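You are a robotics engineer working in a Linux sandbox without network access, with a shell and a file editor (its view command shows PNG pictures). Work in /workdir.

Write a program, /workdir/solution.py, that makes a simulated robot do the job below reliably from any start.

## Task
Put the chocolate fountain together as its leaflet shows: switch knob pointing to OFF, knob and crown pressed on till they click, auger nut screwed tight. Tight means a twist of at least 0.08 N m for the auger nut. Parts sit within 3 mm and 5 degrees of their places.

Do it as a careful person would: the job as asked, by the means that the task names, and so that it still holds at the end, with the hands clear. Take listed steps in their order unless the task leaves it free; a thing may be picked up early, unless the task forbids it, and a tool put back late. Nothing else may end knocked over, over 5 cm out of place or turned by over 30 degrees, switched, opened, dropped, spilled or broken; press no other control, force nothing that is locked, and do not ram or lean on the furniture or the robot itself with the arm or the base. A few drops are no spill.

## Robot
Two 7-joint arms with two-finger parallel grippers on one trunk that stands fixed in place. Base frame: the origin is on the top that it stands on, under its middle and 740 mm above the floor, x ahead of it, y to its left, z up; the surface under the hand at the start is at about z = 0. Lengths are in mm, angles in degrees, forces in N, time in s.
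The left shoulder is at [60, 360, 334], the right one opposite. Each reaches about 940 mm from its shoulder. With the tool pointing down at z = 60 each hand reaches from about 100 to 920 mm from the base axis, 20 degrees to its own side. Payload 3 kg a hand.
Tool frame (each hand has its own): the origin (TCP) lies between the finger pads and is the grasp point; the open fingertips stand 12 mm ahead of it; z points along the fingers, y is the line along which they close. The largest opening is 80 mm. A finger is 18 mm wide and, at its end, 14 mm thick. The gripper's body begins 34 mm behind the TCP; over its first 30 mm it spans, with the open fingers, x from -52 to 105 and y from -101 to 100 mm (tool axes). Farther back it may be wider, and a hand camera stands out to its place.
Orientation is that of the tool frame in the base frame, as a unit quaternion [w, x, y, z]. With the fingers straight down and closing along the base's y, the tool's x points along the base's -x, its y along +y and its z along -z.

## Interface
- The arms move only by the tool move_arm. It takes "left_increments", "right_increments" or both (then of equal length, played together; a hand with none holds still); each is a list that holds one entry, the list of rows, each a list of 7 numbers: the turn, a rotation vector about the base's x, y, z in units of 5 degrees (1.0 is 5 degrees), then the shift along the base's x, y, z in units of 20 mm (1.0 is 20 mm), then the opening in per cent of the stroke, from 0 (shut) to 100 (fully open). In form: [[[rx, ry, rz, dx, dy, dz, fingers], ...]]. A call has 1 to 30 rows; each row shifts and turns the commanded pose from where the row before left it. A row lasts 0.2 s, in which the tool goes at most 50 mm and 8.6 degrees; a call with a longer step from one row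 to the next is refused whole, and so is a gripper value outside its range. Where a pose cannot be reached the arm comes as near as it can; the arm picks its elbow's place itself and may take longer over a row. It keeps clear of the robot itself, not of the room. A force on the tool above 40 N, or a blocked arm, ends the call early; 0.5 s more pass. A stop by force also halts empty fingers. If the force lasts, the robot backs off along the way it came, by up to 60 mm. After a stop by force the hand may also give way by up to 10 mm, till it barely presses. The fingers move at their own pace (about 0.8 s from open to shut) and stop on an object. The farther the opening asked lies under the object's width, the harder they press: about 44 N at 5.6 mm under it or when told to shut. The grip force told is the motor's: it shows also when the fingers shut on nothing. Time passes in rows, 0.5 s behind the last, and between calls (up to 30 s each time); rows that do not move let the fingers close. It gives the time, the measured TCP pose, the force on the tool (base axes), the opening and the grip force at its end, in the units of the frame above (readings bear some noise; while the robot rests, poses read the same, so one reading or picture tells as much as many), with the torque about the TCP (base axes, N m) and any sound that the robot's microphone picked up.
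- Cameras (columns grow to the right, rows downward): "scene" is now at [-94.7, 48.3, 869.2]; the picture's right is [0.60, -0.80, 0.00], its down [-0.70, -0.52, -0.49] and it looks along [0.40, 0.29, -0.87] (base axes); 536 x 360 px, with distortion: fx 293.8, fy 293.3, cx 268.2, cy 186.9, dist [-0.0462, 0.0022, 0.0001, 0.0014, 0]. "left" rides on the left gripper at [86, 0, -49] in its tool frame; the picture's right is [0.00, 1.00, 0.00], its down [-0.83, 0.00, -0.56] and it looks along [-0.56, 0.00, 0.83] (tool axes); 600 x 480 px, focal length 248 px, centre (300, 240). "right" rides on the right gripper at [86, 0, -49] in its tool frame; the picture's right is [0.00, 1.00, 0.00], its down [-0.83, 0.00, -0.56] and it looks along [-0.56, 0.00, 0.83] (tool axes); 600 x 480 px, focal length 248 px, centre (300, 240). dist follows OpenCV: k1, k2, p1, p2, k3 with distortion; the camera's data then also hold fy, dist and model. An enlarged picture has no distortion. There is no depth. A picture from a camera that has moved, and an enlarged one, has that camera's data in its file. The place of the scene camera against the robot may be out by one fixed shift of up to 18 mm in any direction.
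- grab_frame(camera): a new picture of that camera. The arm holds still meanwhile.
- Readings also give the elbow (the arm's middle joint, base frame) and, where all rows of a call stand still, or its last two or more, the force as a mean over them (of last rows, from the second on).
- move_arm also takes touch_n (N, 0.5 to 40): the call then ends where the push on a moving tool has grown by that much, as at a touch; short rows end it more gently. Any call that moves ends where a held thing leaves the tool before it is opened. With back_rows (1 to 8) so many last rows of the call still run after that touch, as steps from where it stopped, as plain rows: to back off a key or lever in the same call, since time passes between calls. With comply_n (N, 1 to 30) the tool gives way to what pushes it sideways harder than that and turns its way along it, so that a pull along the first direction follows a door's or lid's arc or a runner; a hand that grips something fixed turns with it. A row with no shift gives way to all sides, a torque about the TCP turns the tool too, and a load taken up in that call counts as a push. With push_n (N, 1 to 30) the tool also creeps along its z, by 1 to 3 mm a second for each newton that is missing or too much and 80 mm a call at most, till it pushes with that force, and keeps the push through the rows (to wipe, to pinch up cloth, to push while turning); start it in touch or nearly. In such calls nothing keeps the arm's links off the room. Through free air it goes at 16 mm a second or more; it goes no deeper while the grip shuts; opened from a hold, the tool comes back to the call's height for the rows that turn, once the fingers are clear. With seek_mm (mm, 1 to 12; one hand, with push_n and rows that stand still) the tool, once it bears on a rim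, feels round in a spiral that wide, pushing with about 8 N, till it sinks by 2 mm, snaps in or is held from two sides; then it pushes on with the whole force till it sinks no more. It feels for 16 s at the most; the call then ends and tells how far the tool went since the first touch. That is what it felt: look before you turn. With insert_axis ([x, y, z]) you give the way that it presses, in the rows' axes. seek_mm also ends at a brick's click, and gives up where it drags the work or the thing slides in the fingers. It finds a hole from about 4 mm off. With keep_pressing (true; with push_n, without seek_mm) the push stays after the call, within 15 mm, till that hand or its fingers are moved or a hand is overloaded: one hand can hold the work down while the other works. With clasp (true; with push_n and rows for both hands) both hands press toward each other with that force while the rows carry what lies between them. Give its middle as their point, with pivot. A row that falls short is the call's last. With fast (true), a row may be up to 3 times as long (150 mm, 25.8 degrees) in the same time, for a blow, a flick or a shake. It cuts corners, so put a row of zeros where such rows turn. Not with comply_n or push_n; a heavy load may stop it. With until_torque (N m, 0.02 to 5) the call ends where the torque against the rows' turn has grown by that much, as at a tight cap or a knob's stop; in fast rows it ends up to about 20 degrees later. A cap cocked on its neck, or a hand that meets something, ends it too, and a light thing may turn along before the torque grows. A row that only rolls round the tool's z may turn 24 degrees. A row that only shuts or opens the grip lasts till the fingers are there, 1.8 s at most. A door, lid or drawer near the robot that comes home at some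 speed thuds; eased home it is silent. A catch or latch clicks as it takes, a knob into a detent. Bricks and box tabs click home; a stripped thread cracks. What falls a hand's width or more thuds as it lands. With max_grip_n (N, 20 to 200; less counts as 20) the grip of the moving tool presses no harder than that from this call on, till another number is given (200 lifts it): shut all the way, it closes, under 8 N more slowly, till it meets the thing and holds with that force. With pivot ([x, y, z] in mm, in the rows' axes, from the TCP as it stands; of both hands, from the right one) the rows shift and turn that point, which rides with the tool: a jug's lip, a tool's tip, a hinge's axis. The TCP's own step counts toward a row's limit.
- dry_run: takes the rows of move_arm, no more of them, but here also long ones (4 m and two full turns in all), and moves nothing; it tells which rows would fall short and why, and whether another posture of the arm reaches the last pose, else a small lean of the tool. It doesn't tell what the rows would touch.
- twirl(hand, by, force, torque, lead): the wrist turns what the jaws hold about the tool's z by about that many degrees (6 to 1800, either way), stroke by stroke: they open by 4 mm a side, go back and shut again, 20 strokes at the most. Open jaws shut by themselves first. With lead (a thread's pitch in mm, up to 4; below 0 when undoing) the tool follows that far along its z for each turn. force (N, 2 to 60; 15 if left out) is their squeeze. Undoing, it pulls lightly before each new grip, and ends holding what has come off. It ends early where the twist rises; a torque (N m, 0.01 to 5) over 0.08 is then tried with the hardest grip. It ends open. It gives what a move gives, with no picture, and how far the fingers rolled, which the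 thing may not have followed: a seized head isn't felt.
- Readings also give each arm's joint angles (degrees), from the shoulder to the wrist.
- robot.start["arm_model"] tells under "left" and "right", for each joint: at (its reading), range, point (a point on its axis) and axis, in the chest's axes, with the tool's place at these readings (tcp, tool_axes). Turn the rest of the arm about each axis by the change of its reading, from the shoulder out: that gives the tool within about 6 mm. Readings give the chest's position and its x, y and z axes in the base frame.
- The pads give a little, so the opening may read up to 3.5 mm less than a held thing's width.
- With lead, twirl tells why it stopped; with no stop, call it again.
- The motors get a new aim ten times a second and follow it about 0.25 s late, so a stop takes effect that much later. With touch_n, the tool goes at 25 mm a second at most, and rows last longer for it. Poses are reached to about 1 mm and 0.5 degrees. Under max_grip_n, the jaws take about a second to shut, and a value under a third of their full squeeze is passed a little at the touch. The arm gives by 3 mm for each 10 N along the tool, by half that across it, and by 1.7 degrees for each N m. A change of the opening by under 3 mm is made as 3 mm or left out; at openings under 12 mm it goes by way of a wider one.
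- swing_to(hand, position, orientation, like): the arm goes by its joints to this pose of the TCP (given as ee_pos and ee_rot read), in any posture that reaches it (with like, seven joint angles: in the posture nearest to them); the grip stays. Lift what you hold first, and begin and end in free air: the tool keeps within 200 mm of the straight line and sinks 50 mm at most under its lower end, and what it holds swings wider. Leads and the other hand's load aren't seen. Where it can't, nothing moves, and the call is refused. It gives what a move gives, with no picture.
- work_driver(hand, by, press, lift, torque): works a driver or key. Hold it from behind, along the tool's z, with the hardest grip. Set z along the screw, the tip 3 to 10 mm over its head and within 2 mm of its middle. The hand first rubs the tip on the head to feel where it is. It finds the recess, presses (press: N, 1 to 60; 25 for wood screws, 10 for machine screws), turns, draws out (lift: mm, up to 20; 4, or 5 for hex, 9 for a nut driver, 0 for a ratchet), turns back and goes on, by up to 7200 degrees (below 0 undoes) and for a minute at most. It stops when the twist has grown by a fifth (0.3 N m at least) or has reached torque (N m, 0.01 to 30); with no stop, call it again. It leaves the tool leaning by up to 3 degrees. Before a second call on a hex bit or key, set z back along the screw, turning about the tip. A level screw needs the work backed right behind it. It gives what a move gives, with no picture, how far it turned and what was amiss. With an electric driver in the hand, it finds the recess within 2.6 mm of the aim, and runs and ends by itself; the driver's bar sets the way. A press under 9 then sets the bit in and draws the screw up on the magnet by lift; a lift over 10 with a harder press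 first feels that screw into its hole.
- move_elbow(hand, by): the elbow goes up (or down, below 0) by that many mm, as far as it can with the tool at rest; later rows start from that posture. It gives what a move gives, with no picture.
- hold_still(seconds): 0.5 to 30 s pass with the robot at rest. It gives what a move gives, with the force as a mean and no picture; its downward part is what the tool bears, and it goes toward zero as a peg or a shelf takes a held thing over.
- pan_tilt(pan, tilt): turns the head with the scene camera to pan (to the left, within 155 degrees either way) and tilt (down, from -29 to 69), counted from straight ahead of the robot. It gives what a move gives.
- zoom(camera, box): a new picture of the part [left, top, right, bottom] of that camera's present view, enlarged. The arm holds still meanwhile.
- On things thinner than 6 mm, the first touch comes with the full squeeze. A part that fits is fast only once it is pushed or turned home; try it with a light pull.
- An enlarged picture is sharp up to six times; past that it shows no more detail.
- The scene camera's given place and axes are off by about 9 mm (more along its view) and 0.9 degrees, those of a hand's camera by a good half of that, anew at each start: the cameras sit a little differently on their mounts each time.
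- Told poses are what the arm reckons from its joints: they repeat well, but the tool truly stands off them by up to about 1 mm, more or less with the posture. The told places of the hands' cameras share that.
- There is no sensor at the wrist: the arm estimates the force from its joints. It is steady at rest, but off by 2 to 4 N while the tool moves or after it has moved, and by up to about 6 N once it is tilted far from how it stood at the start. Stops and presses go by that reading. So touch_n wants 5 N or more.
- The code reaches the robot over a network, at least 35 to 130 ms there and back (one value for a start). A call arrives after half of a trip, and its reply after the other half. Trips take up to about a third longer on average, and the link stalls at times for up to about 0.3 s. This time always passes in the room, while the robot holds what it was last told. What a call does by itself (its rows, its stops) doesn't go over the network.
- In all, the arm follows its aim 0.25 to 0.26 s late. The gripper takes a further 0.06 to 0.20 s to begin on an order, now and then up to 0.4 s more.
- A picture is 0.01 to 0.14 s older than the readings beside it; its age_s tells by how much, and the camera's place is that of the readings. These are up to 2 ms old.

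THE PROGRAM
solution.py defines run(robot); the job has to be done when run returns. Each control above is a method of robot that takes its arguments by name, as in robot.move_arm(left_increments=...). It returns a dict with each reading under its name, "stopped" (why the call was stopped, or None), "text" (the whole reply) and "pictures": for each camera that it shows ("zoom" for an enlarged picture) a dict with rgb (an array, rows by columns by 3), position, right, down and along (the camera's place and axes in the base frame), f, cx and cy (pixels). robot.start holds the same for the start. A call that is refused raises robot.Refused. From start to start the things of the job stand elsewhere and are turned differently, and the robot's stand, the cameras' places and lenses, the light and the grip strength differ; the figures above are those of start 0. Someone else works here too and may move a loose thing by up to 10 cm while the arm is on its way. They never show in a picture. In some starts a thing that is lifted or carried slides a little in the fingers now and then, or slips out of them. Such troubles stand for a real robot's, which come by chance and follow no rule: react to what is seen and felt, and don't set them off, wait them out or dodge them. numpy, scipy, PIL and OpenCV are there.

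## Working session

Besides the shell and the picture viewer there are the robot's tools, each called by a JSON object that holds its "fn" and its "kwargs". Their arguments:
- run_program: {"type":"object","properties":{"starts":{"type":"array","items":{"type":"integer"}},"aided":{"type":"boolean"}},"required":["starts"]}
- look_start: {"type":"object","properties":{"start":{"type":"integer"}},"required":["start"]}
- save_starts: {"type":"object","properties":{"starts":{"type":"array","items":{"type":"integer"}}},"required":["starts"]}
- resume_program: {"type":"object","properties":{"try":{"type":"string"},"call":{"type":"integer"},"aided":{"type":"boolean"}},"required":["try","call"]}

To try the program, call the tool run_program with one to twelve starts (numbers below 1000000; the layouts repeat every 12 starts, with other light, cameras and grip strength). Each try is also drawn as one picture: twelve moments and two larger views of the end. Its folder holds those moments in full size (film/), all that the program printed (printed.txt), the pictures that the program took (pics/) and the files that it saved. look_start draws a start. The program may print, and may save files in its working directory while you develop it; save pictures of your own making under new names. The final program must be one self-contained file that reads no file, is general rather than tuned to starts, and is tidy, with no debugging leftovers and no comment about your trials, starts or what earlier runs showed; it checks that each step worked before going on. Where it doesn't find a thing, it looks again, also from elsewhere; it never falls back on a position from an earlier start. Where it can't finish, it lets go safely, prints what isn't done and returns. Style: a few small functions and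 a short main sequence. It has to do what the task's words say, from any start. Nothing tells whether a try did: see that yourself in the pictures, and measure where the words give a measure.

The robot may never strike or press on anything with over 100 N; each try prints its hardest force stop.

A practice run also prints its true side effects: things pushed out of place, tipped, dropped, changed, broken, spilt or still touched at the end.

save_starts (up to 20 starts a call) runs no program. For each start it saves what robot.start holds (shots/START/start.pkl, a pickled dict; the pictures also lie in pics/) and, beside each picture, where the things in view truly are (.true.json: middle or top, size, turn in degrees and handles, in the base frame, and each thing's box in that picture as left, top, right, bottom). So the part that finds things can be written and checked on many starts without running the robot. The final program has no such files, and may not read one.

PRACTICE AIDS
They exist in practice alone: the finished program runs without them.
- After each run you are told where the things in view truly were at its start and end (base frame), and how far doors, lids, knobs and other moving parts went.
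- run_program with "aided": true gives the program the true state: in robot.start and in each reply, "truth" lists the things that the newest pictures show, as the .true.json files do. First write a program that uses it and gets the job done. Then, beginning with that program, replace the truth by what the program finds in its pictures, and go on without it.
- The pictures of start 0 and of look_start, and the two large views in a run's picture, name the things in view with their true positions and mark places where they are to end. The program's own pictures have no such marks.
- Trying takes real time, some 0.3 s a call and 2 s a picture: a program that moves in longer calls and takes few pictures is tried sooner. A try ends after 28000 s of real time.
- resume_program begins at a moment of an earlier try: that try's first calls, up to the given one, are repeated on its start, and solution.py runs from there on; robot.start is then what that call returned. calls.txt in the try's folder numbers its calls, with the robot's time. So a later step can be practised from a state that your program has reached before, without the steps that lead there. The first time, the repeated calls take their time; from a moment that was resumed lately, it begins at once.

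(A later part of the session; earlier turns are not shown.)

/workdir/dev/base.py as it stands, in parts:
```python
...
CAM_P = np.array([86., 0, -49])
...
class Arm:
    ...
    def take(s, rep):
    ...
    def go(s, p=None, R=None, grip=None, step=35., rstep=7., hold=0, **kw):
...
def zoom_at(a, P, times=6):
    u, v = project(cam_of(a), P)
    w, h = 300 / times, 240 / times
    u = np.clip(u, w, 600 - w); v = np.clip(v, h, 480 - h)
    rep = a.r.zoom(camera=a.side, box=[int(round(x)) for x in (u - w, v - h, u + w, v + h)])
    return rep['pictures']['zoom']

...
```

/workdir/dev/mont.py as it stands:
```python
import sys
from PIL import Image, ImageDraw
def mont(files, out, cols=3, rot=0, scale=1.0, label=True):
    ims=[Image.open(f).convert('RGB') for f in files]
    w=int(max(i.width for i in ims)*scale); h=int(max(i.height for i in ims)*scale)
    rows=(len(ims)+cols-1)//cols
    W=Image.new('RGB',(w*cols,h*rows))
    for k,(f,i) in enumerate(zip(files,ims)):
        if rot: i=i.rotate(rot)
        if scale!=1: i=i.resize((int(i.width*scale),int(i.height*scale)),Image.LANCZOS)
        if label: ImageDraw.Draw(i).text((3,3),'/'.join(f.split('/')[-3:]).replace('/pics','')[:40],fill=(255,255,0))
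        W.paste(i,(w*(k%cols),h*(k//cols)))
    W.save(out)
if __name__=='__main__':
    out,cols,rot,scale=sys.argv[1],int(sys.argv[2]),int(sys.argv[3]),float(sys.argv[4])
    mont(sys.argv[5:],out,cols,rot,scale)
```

{"fn": "run_program", "kwargs": {"starts": [2], "aided": true}}

```text
start 2: the program ran to its end; ended at 27 s after 21 calls; force stops 0; side effects: none; picture: runs/006_start2/film.png
truly, at the start (base frame, mm): fountain base middle [357.0, 466.0, 40.0], turned -89.0 degrees; steel basin middle [385.0, 690.0, 22.0], turned -65.0 degrees; auger middle [219.0, 636.0, 79.0], turned -93.0 degrees; tower middle [367.0, 831.0, 65.0], turned -39.0 degrees; large tier middle [400.0, 310.0, 13.0], turned -90.0 degrees; medium tier middle [208.0, 315.0, 13.0], turned -103.0 degrees; small tier middle [310.0, 195.0, 12.0], turned -90.0 degrees; switch knob middle [208.0, 216.0, 9.0], turned -46.0 degrees; crown middle [449.0, 161.0, 9.0], turned -75.0 degrees; thumb nut middle [309.0, -76.0, 123.0], turned -90.0 degrees; pump leaflet middle [589.0, 140.0, 133.0], turned -90.0 degrees; thumb nut middle [265.0, 1.0, 123.0], turned -90.0 degrees; clamp ring middle [265.0, -39.0, 116.0], turned -90.0 degrees; pump housing middle [265.0, -67.0, 97.0], turned -90.0 degrees; fountain leaflet middle [589.0, 570.0, 133.0], turned -90.0 degrees; thumb nut middle [221.0, -76.0, 123.0], turned -90.0 degrees
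truly, at the end (base frame, mm): fountain base middle [357.0, 466.0, 40.0], turned -89.0 degrees; steel basin middle [385.0, 690.0, 22.0], turned -65.0 degrees; auger middle [219.0, 636.0, 79.0], turned -93.0 degrees; tower middle [367.0, 831.0, 65.0], turned -39.0 degrees; large tier middle [400.0, 310.0, 13.0], turned -90.0 degrees; medium tier middle [208.0, 315.0, 13.0], turned -103.0 degrees; small tier middle [310.0, 195.0, 12.0], turned -90.0 degrees; switch knob middle [208.0, 216.0, 9.0], turned -46.0 degrees; crown middle [449.0, 161.0, 9.0], turned -75.0 degrees; auger nut middle [172.0, 499.0, 12.0], turned -71.0 degrees; thumb nut middle [309.0, -76.0, 123.0], turned -90.0 degrees; thumb nut middle [265.0, 1.0, 123.0], turned -90.0 degrees; clamp ring middle [265.0, -39.0, 116.0], turned -90.0 degrees; thumb nut middle [221.0, -76.0, 123.0], turned -90.0 degrees; pump housing middle [265.0, -67.0, 97.0], turned -90.0 degrees; pump leaflet middle [589.0, 140.0, 133.0], turned -90.0 degrees
t: 8.9
left_ee_pos: [399.8, 350.7, 380.6]
left_ee_rot: [0.002, -0.706, 0.708, -0.001]
left_wrist_force: [-0.1, 0.0, 3.0]
left_mean force: [-0.01, 0.07, 3.12]
left_torque: [-0.06, 0.12, -0.12]
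left_finger_gap: 79.9
left_grip_force: 0.0
left_joint angles: [-33.8, -46.1, 28.8, 147.2, 20.9, 75.8, 71.7]
left_elbow: [-64.9, 228.1, 605.0]
right_ee_pos: [384.2, -9.5, 460.0]
right_ee_rot: [0.324, -0.616, 0.647, 0.311]
right_wrist_force: [0.7, -1.1, 2.1]
right_mean force: [0.24, -0.61, 2.21]
right_torque: [0.04, -0.11, 0.0]
right_finger_gap: 79.9
right_grip_force: 0.1
right_joint angles: [70.5, -35.9, -26.2, 146.1, 39.1, 31.4, -71.5]
right_elbow: [51.9, -489.9, 633.1]
right joints allow a turn about the tool's z of: [200.0, -210.0]
chest position: [-0.1, -0.0, 334.0]
chest axes: [[1.0, 0.0, 0.0], [0.0, 1.0, 0.0], [0.0, 0.0, 1.0]]
head pan, tilt: [31.8, 53.2]
[399.7 350.5 379.7] 79.9
[400.1 350.7 380.2] 79.9
[399.8 349.2 379.9] 40.0
[400.2 350.9 380. ] 0.0
[400.4 349.4 379.8] 40.0
```

```bash
cd /workdir; python3 dev/mont.py v/m.png 3 180 1 $(ls runs/006_start2/pics/*zoom.png | sed -n '1p;2p;3p;5p;6p;7p')
```

```text
(no output)
```

View /workdir/v/m.png

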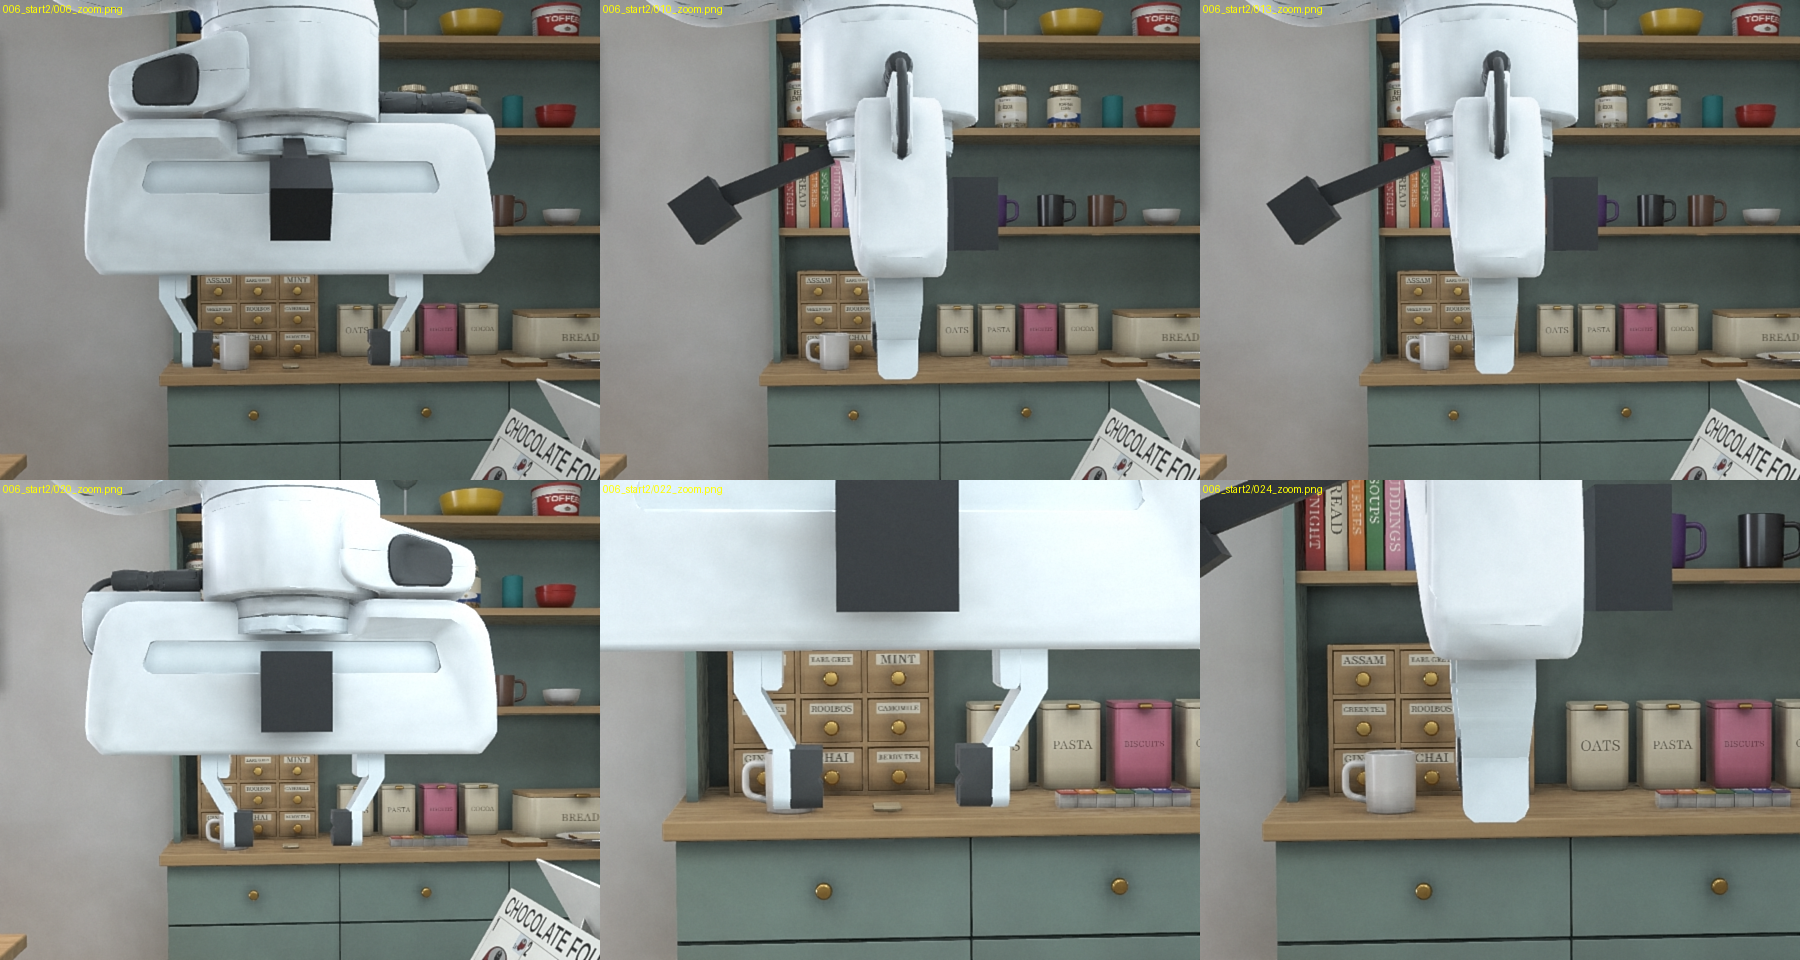

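```bash
cd /workdir
cat > dev/kin.py <<'E'
import numpy as np, pickle
from scipy.spatial.transform import Rotation as Rot
DOWN = Rot.from_quat([0, 1, 0, 0])
def tool(yaw=0, pitch=0):
    return Rot.from_euler('z', yaw, degrees=True) * Rot.from_euler('y', -pitch, degrees=True) * DOWN
class Kin:
    def __init__(s, start, side):
        m = start['arm_model'][side]
        o = np.array(start['chest position'])
        s.at = np.array(m['at']); s.lim = np.array(m['range'])
        s.pt = np.array(m['point']) + o; s.ax = np.array(m['axis']); s.ax /= np.linalg.norm(s.ax, axis=1)[:, None]
        s.tcp = np.array(m['tcp']) + o; s.R0 = Rot.from_matrix(np.array(m['tool_axes']).T).as_matrix()
    def fk(s, q):
        q = np.atleast_2d(q); n = len(q)
        R = np.tile(np.eye(3), (n, 1, 1)); t = np.zeros((n, 3)); P = []; A = []
        for i in range(7):
            P.append(R @ s.pt[i] + t); A.append(R @ s.ax[i])
            Ri = Rot.from_rotvec(np.radians(q[:, i] - s.at[i])[:, None] * s.ax[i]).as_matrix()
            R = R @ Ri
            t = P[-1] - R @ s.pt[i]
        return R @ s.tcp + t, R @ s.R0, np.stack(P, 1), np.stack(A, 1)
    def ik(s, p, R, q, it=60, margin=2):
        q = np.array(np.atleast_2d(q), float)
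        for k in range(it):
            tp, tR, P, A = s.fk(q)
            e = np.concatenate([(p - tp) / 200, Rot.from_matrix(R.as_matrix() @ tR.transpose(0, 2, 1)).as_rotvec()], 1)
            J = np.concatenate([np.cross(A, tp[:, None] - P) / 200, A], 2).transpose(0, 2, 1)
            def step(J): return (J.transpose(0, 2, 1) @ np.linalg.solve(J @ J.transpose(0, 2, 1) + 1e-3 * np.eye(6), e[..., None]))[..., 0]
            dq = step(J)
            blocked = ((q <= s.lim[:, 0] + margin) & (dq < 0)) | ((q >= s.lim[:, 1] - margin) & (dq > 0))
            dq = step(J * ~blocked[:, None])
            dq *= np.minimum(1, 0.4 / (np.abs(dq).max(1, keepdims=True) + 1e-9))
            q = np.clip(q + np.degrees(dq), s.lim[:, 0] + margin, s.lim[:, 1] - margin)
        return q, np.linalg.norm(e, axis=1) < 2e-3
if __name__ == '__main__':
    st = pickle.load(open('shots/2/start.pkl', 'rb'))
    K = Kin(st, 'left')
    np.set_printoptions(precision=1, suppress=True, linewidth=150)
    for q in [[-80.5, -66.3, 87.5, 173.9, 84.9, 66.5, -13.8], [-163.2, -55.8, 93.7, 117.9, 60.5, 72.3, -95.2], [-69.3, -56.3, 105.0, 142.0, 77.9, 55.2, -22.7]]:
        p, R, P, A = K.fk(q); print(p, R[0].round(2).ravel(), np.linalg.norm(P[0, 5] - P[0, 0]))
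    rng = np.random.default_rng(0)
    seeds = rng.uniform(K.lim[:, 0], K.lim[:, 1], (600, 7))
    for p, yaw in [([246, 472, 50], 180), ([246, 472, 120], 180), ([154, 492, 18], 230), ([154, 492, 100], 230), ([147, 621, 125], 0), ([147, 621, 200], 0)]:
        q, ok = K.ik(np.array(p, float), tool(yaw), seeds)
        q = q[ok]; P = K.fk(q)[2]
        keep = (P[:, 3, 2] > 334) & (np.abs(q[:, 2]) < 110)
        q = q[keep]; P = P[keep]
        print(p, len(q))
        last = -999
        for i in np.argsort(q[:, 4]):
            if q[i, 4] - last > 14: print('   ', q[i], P[i, 3], P[i, 5]); last = q[i, 4]
E
python3 dev/kin.py
```

```text
[[296.2 466.4 112.7]] [-0.5 -0.9  0.  -0.9  0.5  0.  -0.   0.  -1. ] 213.13351290278317
[[367.3 831.5 219.5]] [-1. -0.  0. -0.  1. -0. -0. -0. -1.] 505.7975854540812
[[449.7 161.8  80.1]] [-1. -0.  0. -0.  1.  0. -0.  0. -1.] 389.27764437849015
[246, 472, 50] 178
    [ -24.5   13.9  -12.9  156.8 -162.   -10.1  -54.8] [192.7 440.7 621.3] [296.8 544.  257. ]
    [ -18.7   13.7  -23.6  158.9 -147.   -10.   -74.3] [190.  438.9 623. ] [269.8 556.8 257. ]
    [  -6.3   13.2  -42.9  165.3 -118.6  -10.2 -109.4] [183.9 430.2 627.9] [216.7 555.  257. ]
    [   2.3   13.5  -53.1  169.  -104.4  -11.1 -125.3] [184.2 421.  629.8] [195.1 543.8 257. ]
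    [-90.7  32.4  73.6 171.5  87.1 -31.   73.4] [136.8 550.1 588.3] [271.2 387.6 257. ]
    [-57.1  13.2  44.6 166.  116.1 -10.3  50.3] [178.8 437.1 628.3] [302.3 404.3 257. ]
    [-47.9  13.5  31.2 161.1 135.9 -10.   26.3] [187.3 437.  624.7] [325.  433.1 257. ]
    [-39.2  13.9  16.  157.3 157.7 -10.1  -1.7] [192.8 439.1 621.7] [334.  474.6 257. ]
[246, 472, 120] 96
    [-121.5   -7.1   84.   158.5 -162.   -23.3  -54.1] [145.8 377.1 648.7] [297.6 543.3 327. ]
    [-123.5  -15.8   80.1  161.3 -142.7  -26.4  -78. ] [167.8 344.3 641.9] [264.3 558.1 327. ]
    [-116.8   23.9  100.9  164.   129.3  -31.    31.5] [ 81.  498.2 629.2] [321.1 426.1 327. ]
    [-119.8   10.7   97.9  159.5  153.5  -24.3    2.7] [107.4 441.7 646.7] [334.  467.9 327. ]
[154, 492, 18] 133
    [ -66.4   17.3    1.9  164.5 -162.     1.8  -32.6] [131.6 517.1 611.3] [165.4 579.3 225. ]
    [ -83.6   16.7    9.6  167.4 -145.2    4.8  -59.2] [ 92.2 526.3 613.3] [125.  575.2 225. ]
    [-112.7   18.1   28.8  171.6 -130.9   11.4  -83.7] [ 32.3 529.2 612. ] [ 93.2 555.7 225. ]
    [  7.3  18.5 -31.3 172.  129.6  12.4  77. ] [231.2 381.4 611.3] [232.5 452.1 225. ]
    [-24.7  16.7 -10.  167.6 144.7   4.9  51. ] [207.3 443.4 613.3] [242.  490.6 225. ]
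    [-40.3  17.2  -2.6 164.9 159.1   2.2  28.1] [188.7 474.3 611.6] [235.7 524.9 225. ]
[154, 492, 100] 47
    [-116.3   -6.2   53.5  168.1 -162.   -16.3  -30.3] [112.9 402.7 653.5] [168.8 578.8 307. ]
    [-134.1  -13.8   62.4  171.9 -139.3  -18.9  -61.5] [138.9 383.6 650.1] [121.6 573.9 307. ]
    [ 23.7 -12.7 -62.  171.3 142.2 -18.4  48.7] [ 60.4 439.3 650.9] [242. 494. 307.]
    [ 14.1  -7.9 -57.8 168.9 156.2 -16.7  29.4] [ 77.2 427.7 653.1] [236.4 523.  307. ]
[147, 621, 125] 118
    [ -22.3   10.2  -54.7  147.8 -161.7  -27.5   87. ] [129.4 461.4 636.6] [142.4 708.9 332. ]
    [  -6.5   16.9  -74.9  149.9 -145.9  -30.1   68.9] [162.7 451.9 630.1] [115.2 703.1 332. ]
    [-11.4 -88.2 -90.1 170.9 -89.8  88.2 -20.5] [-266.1  378.5  343.8] [ 64.5 590.1 332. ]
    [-14.3 -55.3 -81.1 171.8 -75.7  56.9 -24. ] [-204.9  376.6  524.6] [ 66.6 585.1 332. ]
    [  52.1   51.5 -100.4  172.    73.6   53.4 -118.1] [270.2 221.9 542.3] [188.4 543.3 332. ]
    [  48.3   85.4  -90.5  170.9   88.8   85.5 -122.6] [331.  179.7 360. ] [194.4 546.8 332. ]
[147, 621, 200] 121
    [ -8.7 -94.3 -73.  168.7 -74.1  97.5 -19.6] [-265.3  390.3  334.4] [ 64.  591.5 407. ]
    [-20.6 -66.5 -63.2 170.9 -60.   70.8 -29.2] [-223.3  332.1  494.2] [ 70.1 578.  407. ]
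    [-116.2  -57.8   56.7  172.    52.9   62.4 -108.7] [229.2 172.4 541. ] [175.2 537.6 407. ]
    [-128.8  -79.1   69.   169.7   67.4   82.9 -119.2] [310.9 170.9 422.9] [189.9 544.1 407. ]
```

```bash
cd /workdir; python3 - <<'E'
s=open('dev/kin.py').read()
k=s[s.index('class Kin'):s.index("if __name__")]
open('dev/base.py','a').write('\n'+k+'''
def aim(campos, target, up=(0, 0, 1)):
    al = np.array(target, float) - campos; al /= np.linalg.norm(al)
    rt = np.cross(up, al); rt /= np.linalg.norm(rt)
    dn = np.cross(al, rt)
    C = np.array([[0, 1, 0], [-0.8263, 0, -0.5632], [-0.5632, 0, 0.8263]]).T
    R = Rot.from_matrix(np.stack([rt, dn, al], 1) @ np.linalg.inv(C))
    return np.array(campos, float) - R.apply(CAM_P), R

def orbit(target, az, el, dist):
    """camera looks toward azimuth az, down by el"""
    az, el = np.radians([az, el])
    d = np.array([np.cos(az) * np.cos(el), np.sin(az) * np.cos(el), -np.sin(el)])
    return aim(np.array(target, float) - dist * d, target)

def swing(a, p, R, like=None):
    q = R.as_quat()
    kw = {} if like is None else dict(like=[float(x) for x in like])
    try:
        rep = a.take(a.r.swing_to(hand=a.side, position=[float(x) for x in p], orientation=[float(x) for x in (q[3], q[0], q[1], q[2])], **kw))
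    except a.r.Refused as e:
        print('refused', p, e); return None
    return rep

def joints(a): return np.array(a.rep[a.side + '_joint angles'])
np.set_printoptions(precision=1, suppress=True, linewidth=170)
''')
E
cat > dev/e5.py <<'E'
def run(robot):
    a = Arm(robot); b = Arm(robot, 'right')
    K = Kin(robot.start, 'left')
    T = {t['name']: t for t in robot.start['truth']}
    b.go([400, -300, 400])
    log = []
    def shot(name, P, times):
        a.take(robot.hold_still(seconds=0.5))
        c = zoom_at(a, P, times); c['name'] = name; c['p'] = a.p; c['R'] = a.R.as_matrix(); c['q'] = joints(a); log.append(c)
    ax = np.array([384.5, 466.5, 56])
    for h in (190, 130):
        for yaw in (-80, -30, 30, 80)[::1 if h > 150 else -1]:
            rep = a.go([ax[0], ax[1], h], tool(yaw)); print(a.p, joints(a), rep['stopped'])
            shot('base', ax, 2.5 if h > 150 else 2)
    a.go(a.p + [0, 0, 150])
    def side(name, P, az, el, dist, times):
        p, R = orbit(P, az, el, dist)
        a.go([a.p[0], a.p[1], 300]); a.go([p[0], p[1], 300], R)
        rep = a.go(p, R); print(name, p, a.p, joints(a), rep['stopped'])
        shot(name, P, times)
    side('tower', [367, 831, 65], -60, 25, 230, 3)
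    side('tower', [367, 831, 65], -30, 60, 230, 3.5)
    side('auger', [219, 636, 75], -100, 25, 250, 3)
    shot('auger', [219, 636, 125], 6); shot('auger', [219, 636, 30], 6)
    side('basin', [385, 690, 20], -60, 40, 230, 2.5)
    shot('basin', [385, 690, 10], 5)
    side('base', [350, 466, 40], 70, 30, 260, 2.5)
    shot('base', [384, 466, 65], 6); shot('base', [285, 466, 35], 6)
    side('large', [400, 310, 13], 45, 35, 200, 3)
    side('small', [310, 195, 13], 90, 38, 200, 4.5)
    a.go(a.p + [0, 0, 200])
    # swing test
    for p, yaw, like in [([300, 472, 110], 180, [-47.9, 13.5, 31.2, 161.1, 135.9, -10, 26.3]), ([384, 466, 250], 0, [-18.5, -11.7, 0.5, 166.8, 0.2, 24.9, -18.3])]:
        q, ok = K.ik(np.array(p, float), tool(yaw), like); print('ik', q, ok)
        t0 = a.rep['t']
        rep = swing(a, p, tool(yaw), q[0])
        if rep: print(rep['text'][:100], a.p, joints(a), a.rep['t'] - t0)
    pickle.dump(log, open('geo1.pkl', 'wb'))
E
cat dev/base.py dev/e5.py > solution.py
```

```text
(no output)
```

{"fn": "run_program", "kwargs": {"starts": [2], "aided": true}}

```text
start 2: the program ran to its end; ended at 93 s after 74 calls; force stops 0; side effects: none; picture: runs/007_start2/film.png
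truly, at the start (base frame, mm): fountain base middle [357.0, 466.0, 40.0], turned -89.0 degrees; steel basin middle [385.0, 690.0, 22.0], turned -65.0 degrees; auger middle [219.0, 636.0, 79.0], turned -93.0 degrees; tower middle [367.0, 831.0, 65.0], turned -39.0 degrees; large tier middle [400.0, 310.0, 13.0], turned -90.0 degrees; medium tier middle [208.0, 315.0, 13.0], turned -103.0 degrees; small tier middle [310.0, 195.0, 12.0], turned -90.0 degrees; switch knob middle [208.0, 216.0, 9.0], turned -46.0 degrees; crown middle [449.0, 161.0, 9.0], turned -75.0 degrees; thumb nut middle [309.0, -76.0, 123.0], turned -90.0 degrees; pump leaflet middle [589.0, 140.0, 133.0], turned -90.0 degrees; thumb nut middle [265.0, 1.0, 123.0], turned -90.0 degrees; clamp ring middle [265.0, -39.0, 116.0], turned -90.0 degrees; pump housing middle [265.0, -67.0, 97.0], turned -90.0 degrees; fountain leaflet middle [589.0, 570.0, 133.0], turned -90.0 degrees; thumb nut middle [221.0, -76.0, 123.0], turned -90.0 degrees
truly, at the end (base frame, mm): fountain base middle [357.0, 466.0, 40.0], turned -89.0 degrees; steel basin middle [385.0, 690.0, 22.0], turned -65.0 degrees; auger middle [219.0, 636.0, 79.0], turned -93.0 degrees; tower middle [354.0, 914.0, 65.0], turned -28.0 degrees; large tier middle [400.0, 310.0, 13.0], turned -90.0 degrees; medium tier middle [208.0, 315.0, 13.0], turned -103.0 degrees; small tier middle [310.0, 195.0, 12.0], turned -90.0 degrees; switch knob middle [208.0, 216.0, 9.0], turned -46.0 degrees; crown middle [449.0, 161.0, 9.0], turned -75.0 degrees; fountain leaflet middle [589.0, 570.0, 133.0], turned -90.0 degrees; drying stand middle [219.0, 636.0, 12.0], turned -113.0 degrees; thumb nut middle [309.0, -76.0, 123.0], turned -90.0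 degrees; thumb nut middle [221.0, -76.0, 123.0], turned -90.0 degrees; clamp ring middle [265.0, -39.0, 116.0], turned -90.0 degrees; pump housing middle [265.0, -67.0, 97.0], turned -90.0 degrees; pump leaflet middle [589.0, 140.0, 133.0], turned -90.0 degrees
[383.8 466.9 189.5] [ -2.7 -22.5 -17.8 165.3 -11.6  36.9 -90.2] None
[384.8 465.7 189.6] [-10.6 -21.8  -8.7 165.5  -5.2  35.9 -44.3] None
[385.  466.7 190.2] [-20.2 -21.6   2.3 165.4   1.8  36.1  10.7] None
[385.2 467.1 190.1] [-28.4 -21.7  11.6 164.9   7.1  37.   57.3] None
[383.7 465.9 130.3] [-29.4  -9.9  12.8 166.9   5.3  22.9  58.1] None
[385.3 467.1 129.6] [-22.6  -9.3   4.9 166.6   2.2  22.8  10.2] None
[384.4 466.9 129.6] [-14.5  -9.4  -4.2 166.6  -1.6  22.9 -47.5] None
[384.1 466.7 130. ] [ -7.6  -9.8 -12.  166.8  -4.2  22.9 -95.7] None
tower [312.3 925.8 164. ] [310.8 925.7 163.7] [ -43.4   42.2  -37.6   89.9   44.4   85.2 -154.3] None
tower [338.5 847.4 208.9] [339.3 847.7 208.4] [ -6.9  19.1 -53.8 122.9  14.9  46.8 -99.6] None
auger [241.2 761.7 182.5] [240.3 761.2 181.4] [ -16.1   19.7  -54.2  124.3   20.    77.1 -183.2] None
basin [344.9 759.4 144. ] [343.6 758.9 143.2] [  -9.5   17.8  -48.7  132.3   37.3   49.9 -145.5] None
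base [306.8 347.2 163.2] [309.2 346.6 267.5] [ 44.9 -62.2 -25.2 173.8 -48.1  78.9 119.1] None
large [353.3 263.3 112.3] [352.7 263.5 111.5] [-39.7 -52.6  99.1 169.1  77.9  32.3  28.8] None
small [310.  134.2 115.6] [310.5 134.4 115.6] [-33.8 -57.4  94.4 154.2  57.5  60.   97.2] None
ik [[-78.   13.2  61.1 150.8 152.2 -25.4   7.9]] [ True]
t: 88.2
left_ee_pos: [299.5, 472.1, 109.8]
left_ee_rot: [0.0, 1.0, 0.0, 0.002]
left_wrist_force: [0. [299.5 472.1 109.8] [-77.7  12.6  60.4 150.9 153.4 -24.9   6.4] 4.1000000000000085
ik [[-18.5 -30.7   0.4 161.9   0.3  48.8 -18.3]] [ True]
t: 92.7
left_ee_pos: [383.9, 465.7, 249.8]
left_ee_rot: [0.003, 0.002, 1.0, 0.0]
left_wrist_force: [ [383.9 465.7 249.8] [-17.9 -30.9  -0.2 162.1   0.   48.5 -18.3] 4.5
```

```bash
cd /workdir; ls runs/007_start2; python3 dev/mont.py v/m.png 3 180 1 $(ls runs/007_start2/pics/*zoom.png | tail -12)
```

```text
calls.txt
film
film.png
geo1.pkl
pics
printed.txt
solution.py
```

View /workdir/v/m.png

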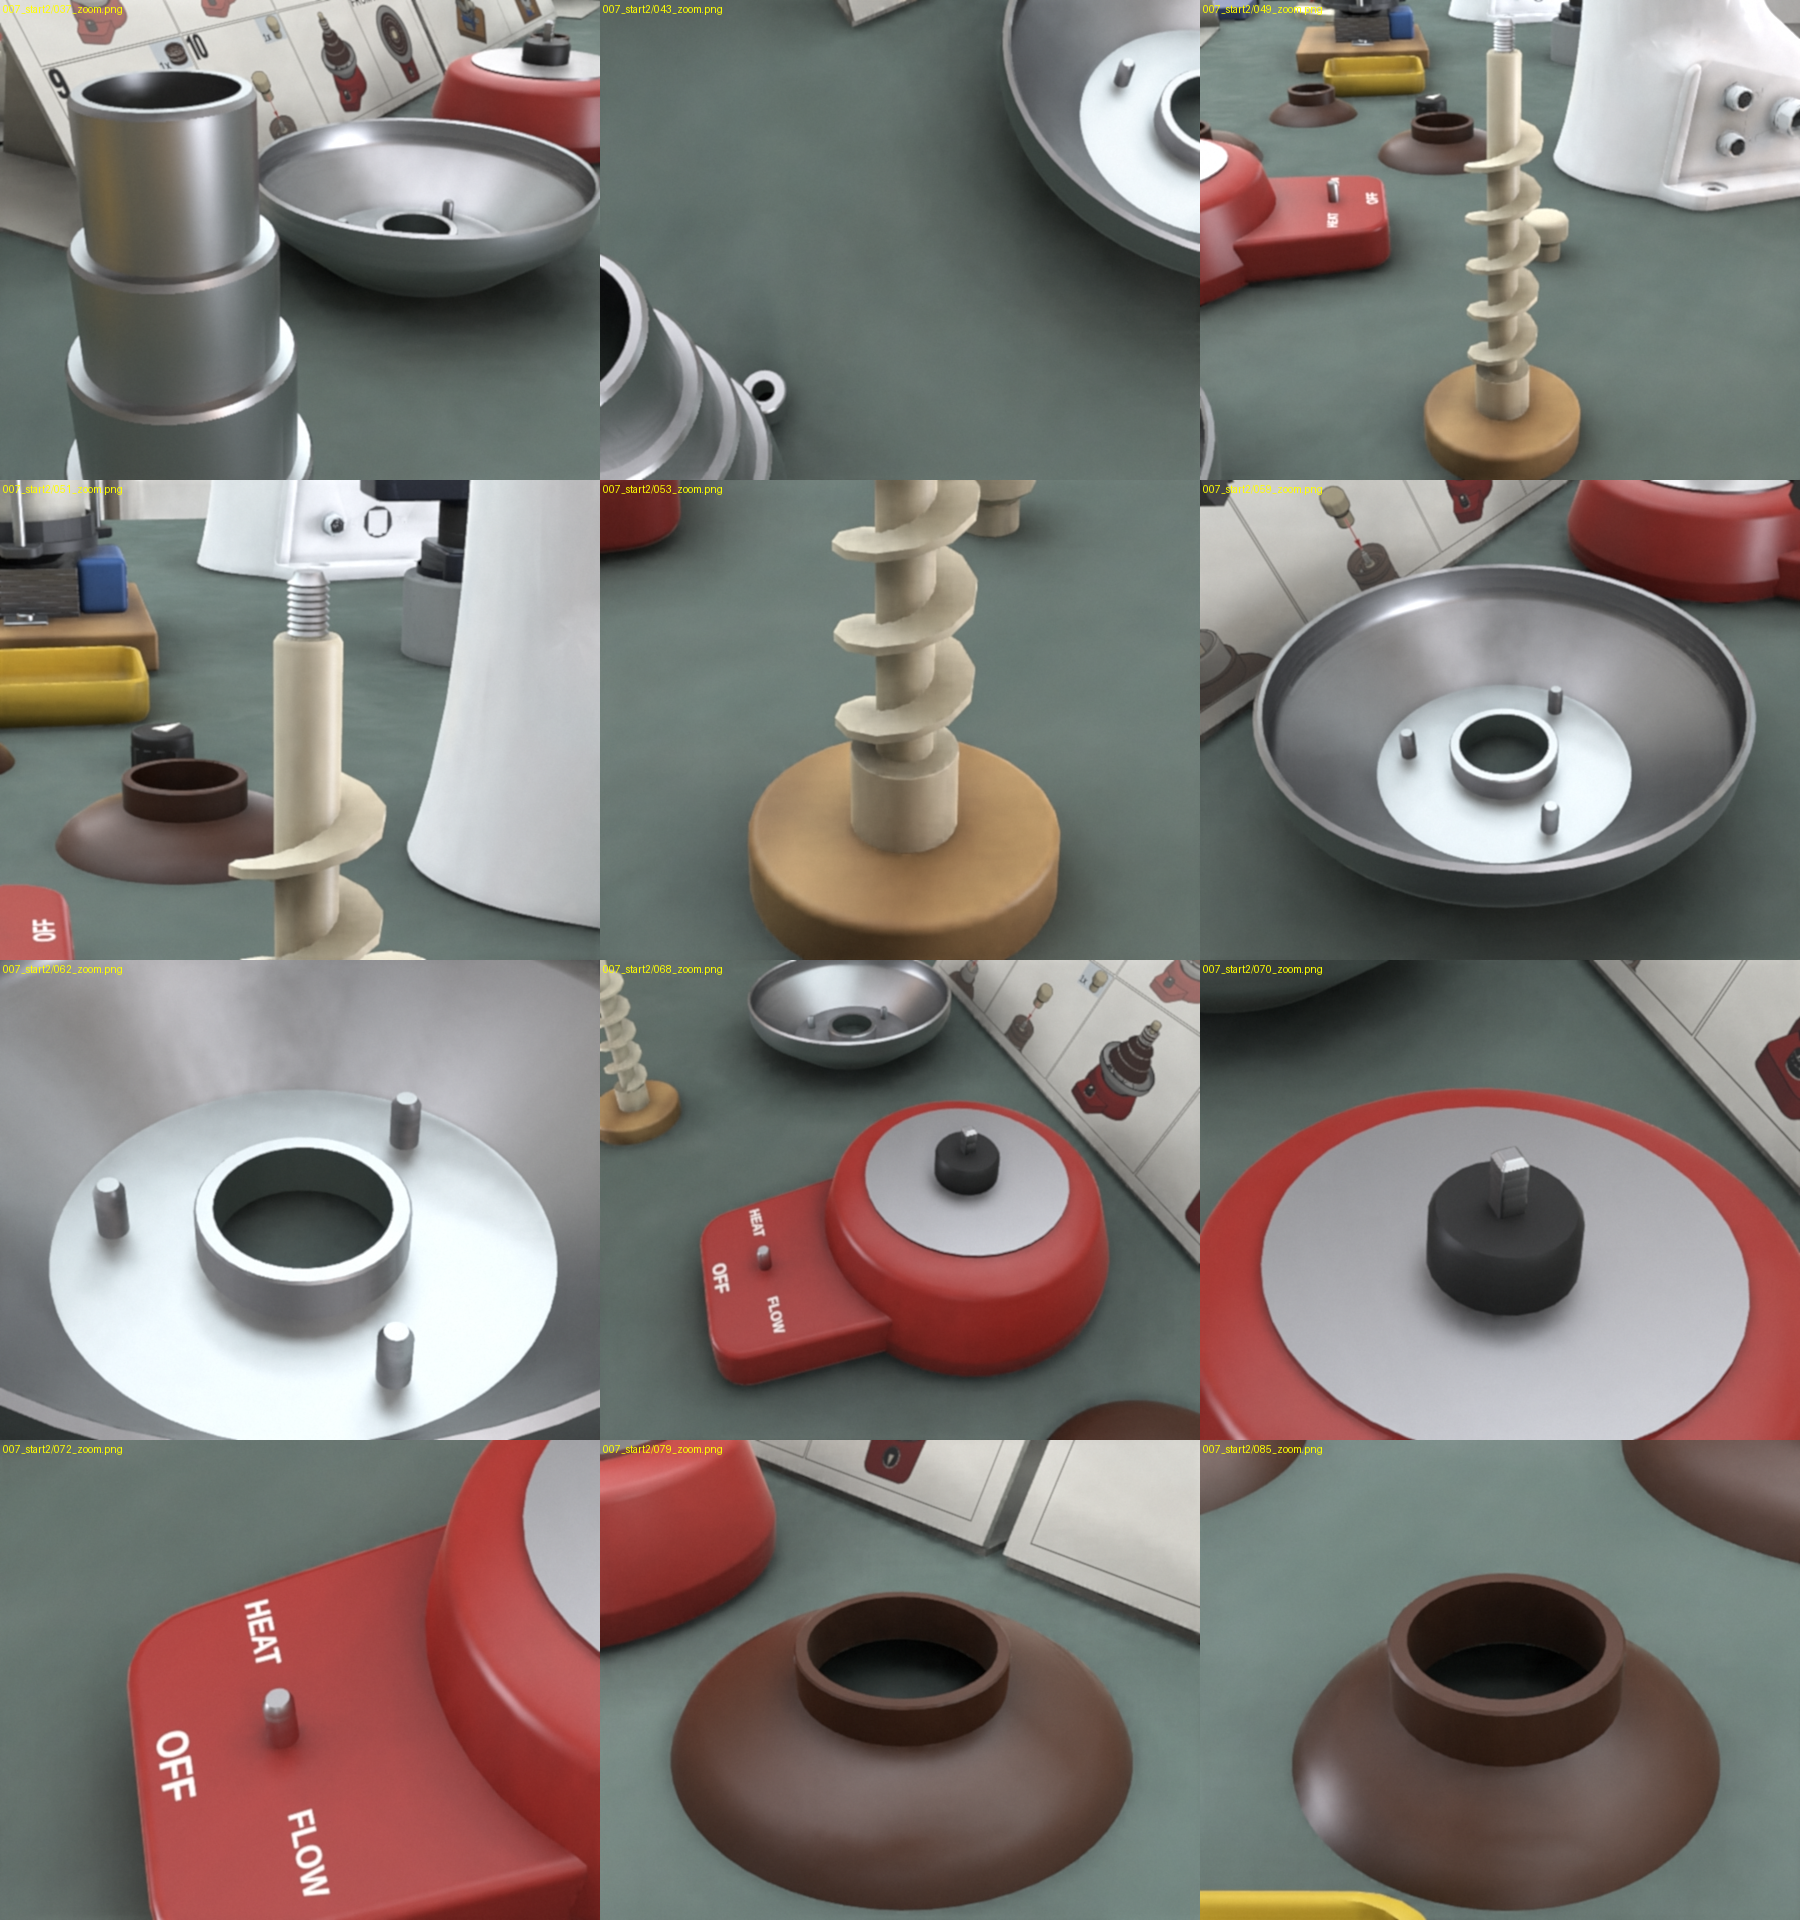

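```bash
cd /workdir; cat > dev/geo.py <<'E'
import numpy as np, cv2, pickle
from scipy.spatial.transform import Rotation as Rot
from scipy.optimize import least_squares
from scipy.ndimage import map_coordinates
np.set_printoptions(precision=2, suppress=True, linewidth=170)

def cam(v, cal):
    C = np.stack([v['right'], v['down'], v['along']], 1)
    C = Rot.from_matrix(C).as_matrix()
    return v['position'] + C @ cal[:3], C @ Rot.from_rotvec(np.radians(cal[3:6])).as_matrix()
def proj(v, cal, P):
    p, C = cam(v, cal)
    d = (P - p) @ C
    f = v['f'] * (1 + (cal[6] / 100 if len(cal) > 6 else 0))
    return np.stack([v['cx'] + f * d[..., 0] / d[..., 2], v['cy'] + f * d[..., 1] / d[..., 2]], -1)
def ray(v, cal, uv):
    p, C = cam(v, cal)
    d = C @ np.array([(uv[0] - v['cx']) / v['f'], (uv[1] - v['cy']) / v['f'], 1])
    return p, d / np.linalg.norm(d)
def circle(c, r, z, a0=0, a1=360, n=60):
    a = np.radians(np.linspace(a0, a1, n, endpoint=False))
    P = np.stack([c[0] + r * np.cos(a), c[1] + r * np.sin(a), z + 0 * a], 1)
    T = np.stack([-np.sin(a), np.cos(a), 0 * a], 1)
    return P, T
def edges(v, uv, nrm, w):
    if 'img' not in v: v['img'] = cv2.GaussianBlur(v['rgb'].astype(np.float32), (0, 0), 1.0)
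    s = np.arange(-w - 1, w + 1.01, 0.5)
    X = (uv[:, None] + s[None, :, None] * nrm[:, None] - 0.5).astype(np.float32)
    pr = cv2.remap(v['img'], X[..., 0], X[..., 1], cv2.INTER_CUBIC, borderMode=cv2.BORDER_REPLICATE)
    g = np.linalg.norm(pr[:, 2:] - pr[:, :-2], axis=2)
    k = np.clip(g[:, 1:-1].argmax(1) + 1, 1, g.shape[1] - 2); i = np.arange(len(uv))
    a, b, c = g[i, k - 1], g[i, k], g[i, k + 1]
    off = s[1:-1][k] + 0.5 * np.clip(0.5 * (a - c) / (a - 2 * b + c - 1e-9), -1, 1)
    ok = (uv > 4).all(1) & (uv[:, 0] < 596) & (uv[:, 1] < 476) & (b > 3)
    return uv + off[:, None] * nrm, ok
def fit(views, model, x0, widths, prior=None, verbose=True):
    """model(x, view) -> cal, P, T"""
    x = np.array(x0, float)
    for w in widths:
        meas = []
        for v in views:
            cal, P, T = model(x, v)
            uv = proj(v, cal, P); t = proj(v, cal, P + 0.1 * T) - uv
            n = np.stack([t[:, 1], -t[:, 0]], 1); n /= np.linalg.norm(n, axis=1)[:, None]
            e, ok = edges(v, uv, n, w); meas.append((e, n, ok))
        def res(x, split=False):
            out = []
            for v, (e, n, ok) in zip(views, meas):
                cal, P, T = model(x, v)
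                out.append((((proj(v, cal, P) - e) * n).sum(1))[ok])
            if split: return out
            if prior is not None: out.append((x - x0) * prior)
            return np.concatenate(out)
        x = least_squares(res, x, loss='cauchy', f_scale=max(0.7, w / 5)).x
    if verbose: print('med res', [round(float(np.median(np.abs(r))), 2) for r in res(x, True)])
    return x
def draw(v, cal, Ps, up=2):
    im = cv2.resize(v['rgb'], None, fx=up, fy=up, interpolation=cv2.INTER_CUBIC)
    for u in proj(v, cal, np.concatenate(Ps)):
        if np.abs(u).max() < 5000: cv2.circle(im, (int(u[0] * up - .5), int(u[1] * up - .5)), 1, (0, 255, 255), -1)
    return im
def save(ims, name, cols=2):
    while len(ims) % cols: ims.append(np.zeros_like(ims[0]))
    cv2.imwrite(name, np.vstack([np.hstack([i[::-1, ::-1] for i in ims[k:k + cols]]) for k in range(0, len(ims), cols)])[..., ::-1])
E
cat > dev/g1.py <<'E'
import sys; sys.path.insert(0,'dev')
from geo import *
L = pickle.load(open('runs/007_start2/geo1.pkl','rb'))
print([(i,v['name']) for i,v in enumerate(L)])
V = L[:8]+[L[15],L[16]]
def m(x, v):
    P,T = circle(x[6:8], x[8], x[9]); return x[:6], P, T
x = fit(V, m, [0,0,0,0,0,0,384.5,466.5,48,56], [40,20,10,5,3], prior=np.r_[[.02]*3,[.2]*3,0,0,0,0])
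print(x)
def m2(x, v):
    P,T = circle(x[7:9], x[9], x[10]); return x[:7], P, T
print(fit(V, m2, np.r_[x[:6],0,x[6:]], [5,3]))
save([draw(v,x[:6],[m(x,v)[1]],1) for v in V],'v/m.png',4)
E
python3 dev/g1.py
```

```text
[(0, 'base'), (1, 'base'), (2, 'base'), (3, 'base'), (4, 'base'), (5, 'base'), (6, 'base'), (7, 'base'), (8, 'tower'), (9, 'tower'), (10, 'auger'), (11, 'auger'), (12, 'auger'), (13, 'basin'), (14, 'basin'), (15, 'base'), (16, 'base'), (17, 'base'), (18, 'large'), (19, 'small')]
med res [0.2, 0.22, 0.33, 0.22, 0.14, 0.35, 0.22, 0.26, 0.2, 0.2]
[  0.64   2.77   8.06   0.19   0.09  -0.39 384.4  466.63  50.11  52.43]
med res [0.25, 0.21, 0.33, 0.22, 0.15, 0.37, 0.22, 0.24, 0.2, 0.23]
[  0.64   2.76   8.09   0.19   0.09  -0.39  -0.02 384.41 466.63  50.12  52.42]
```

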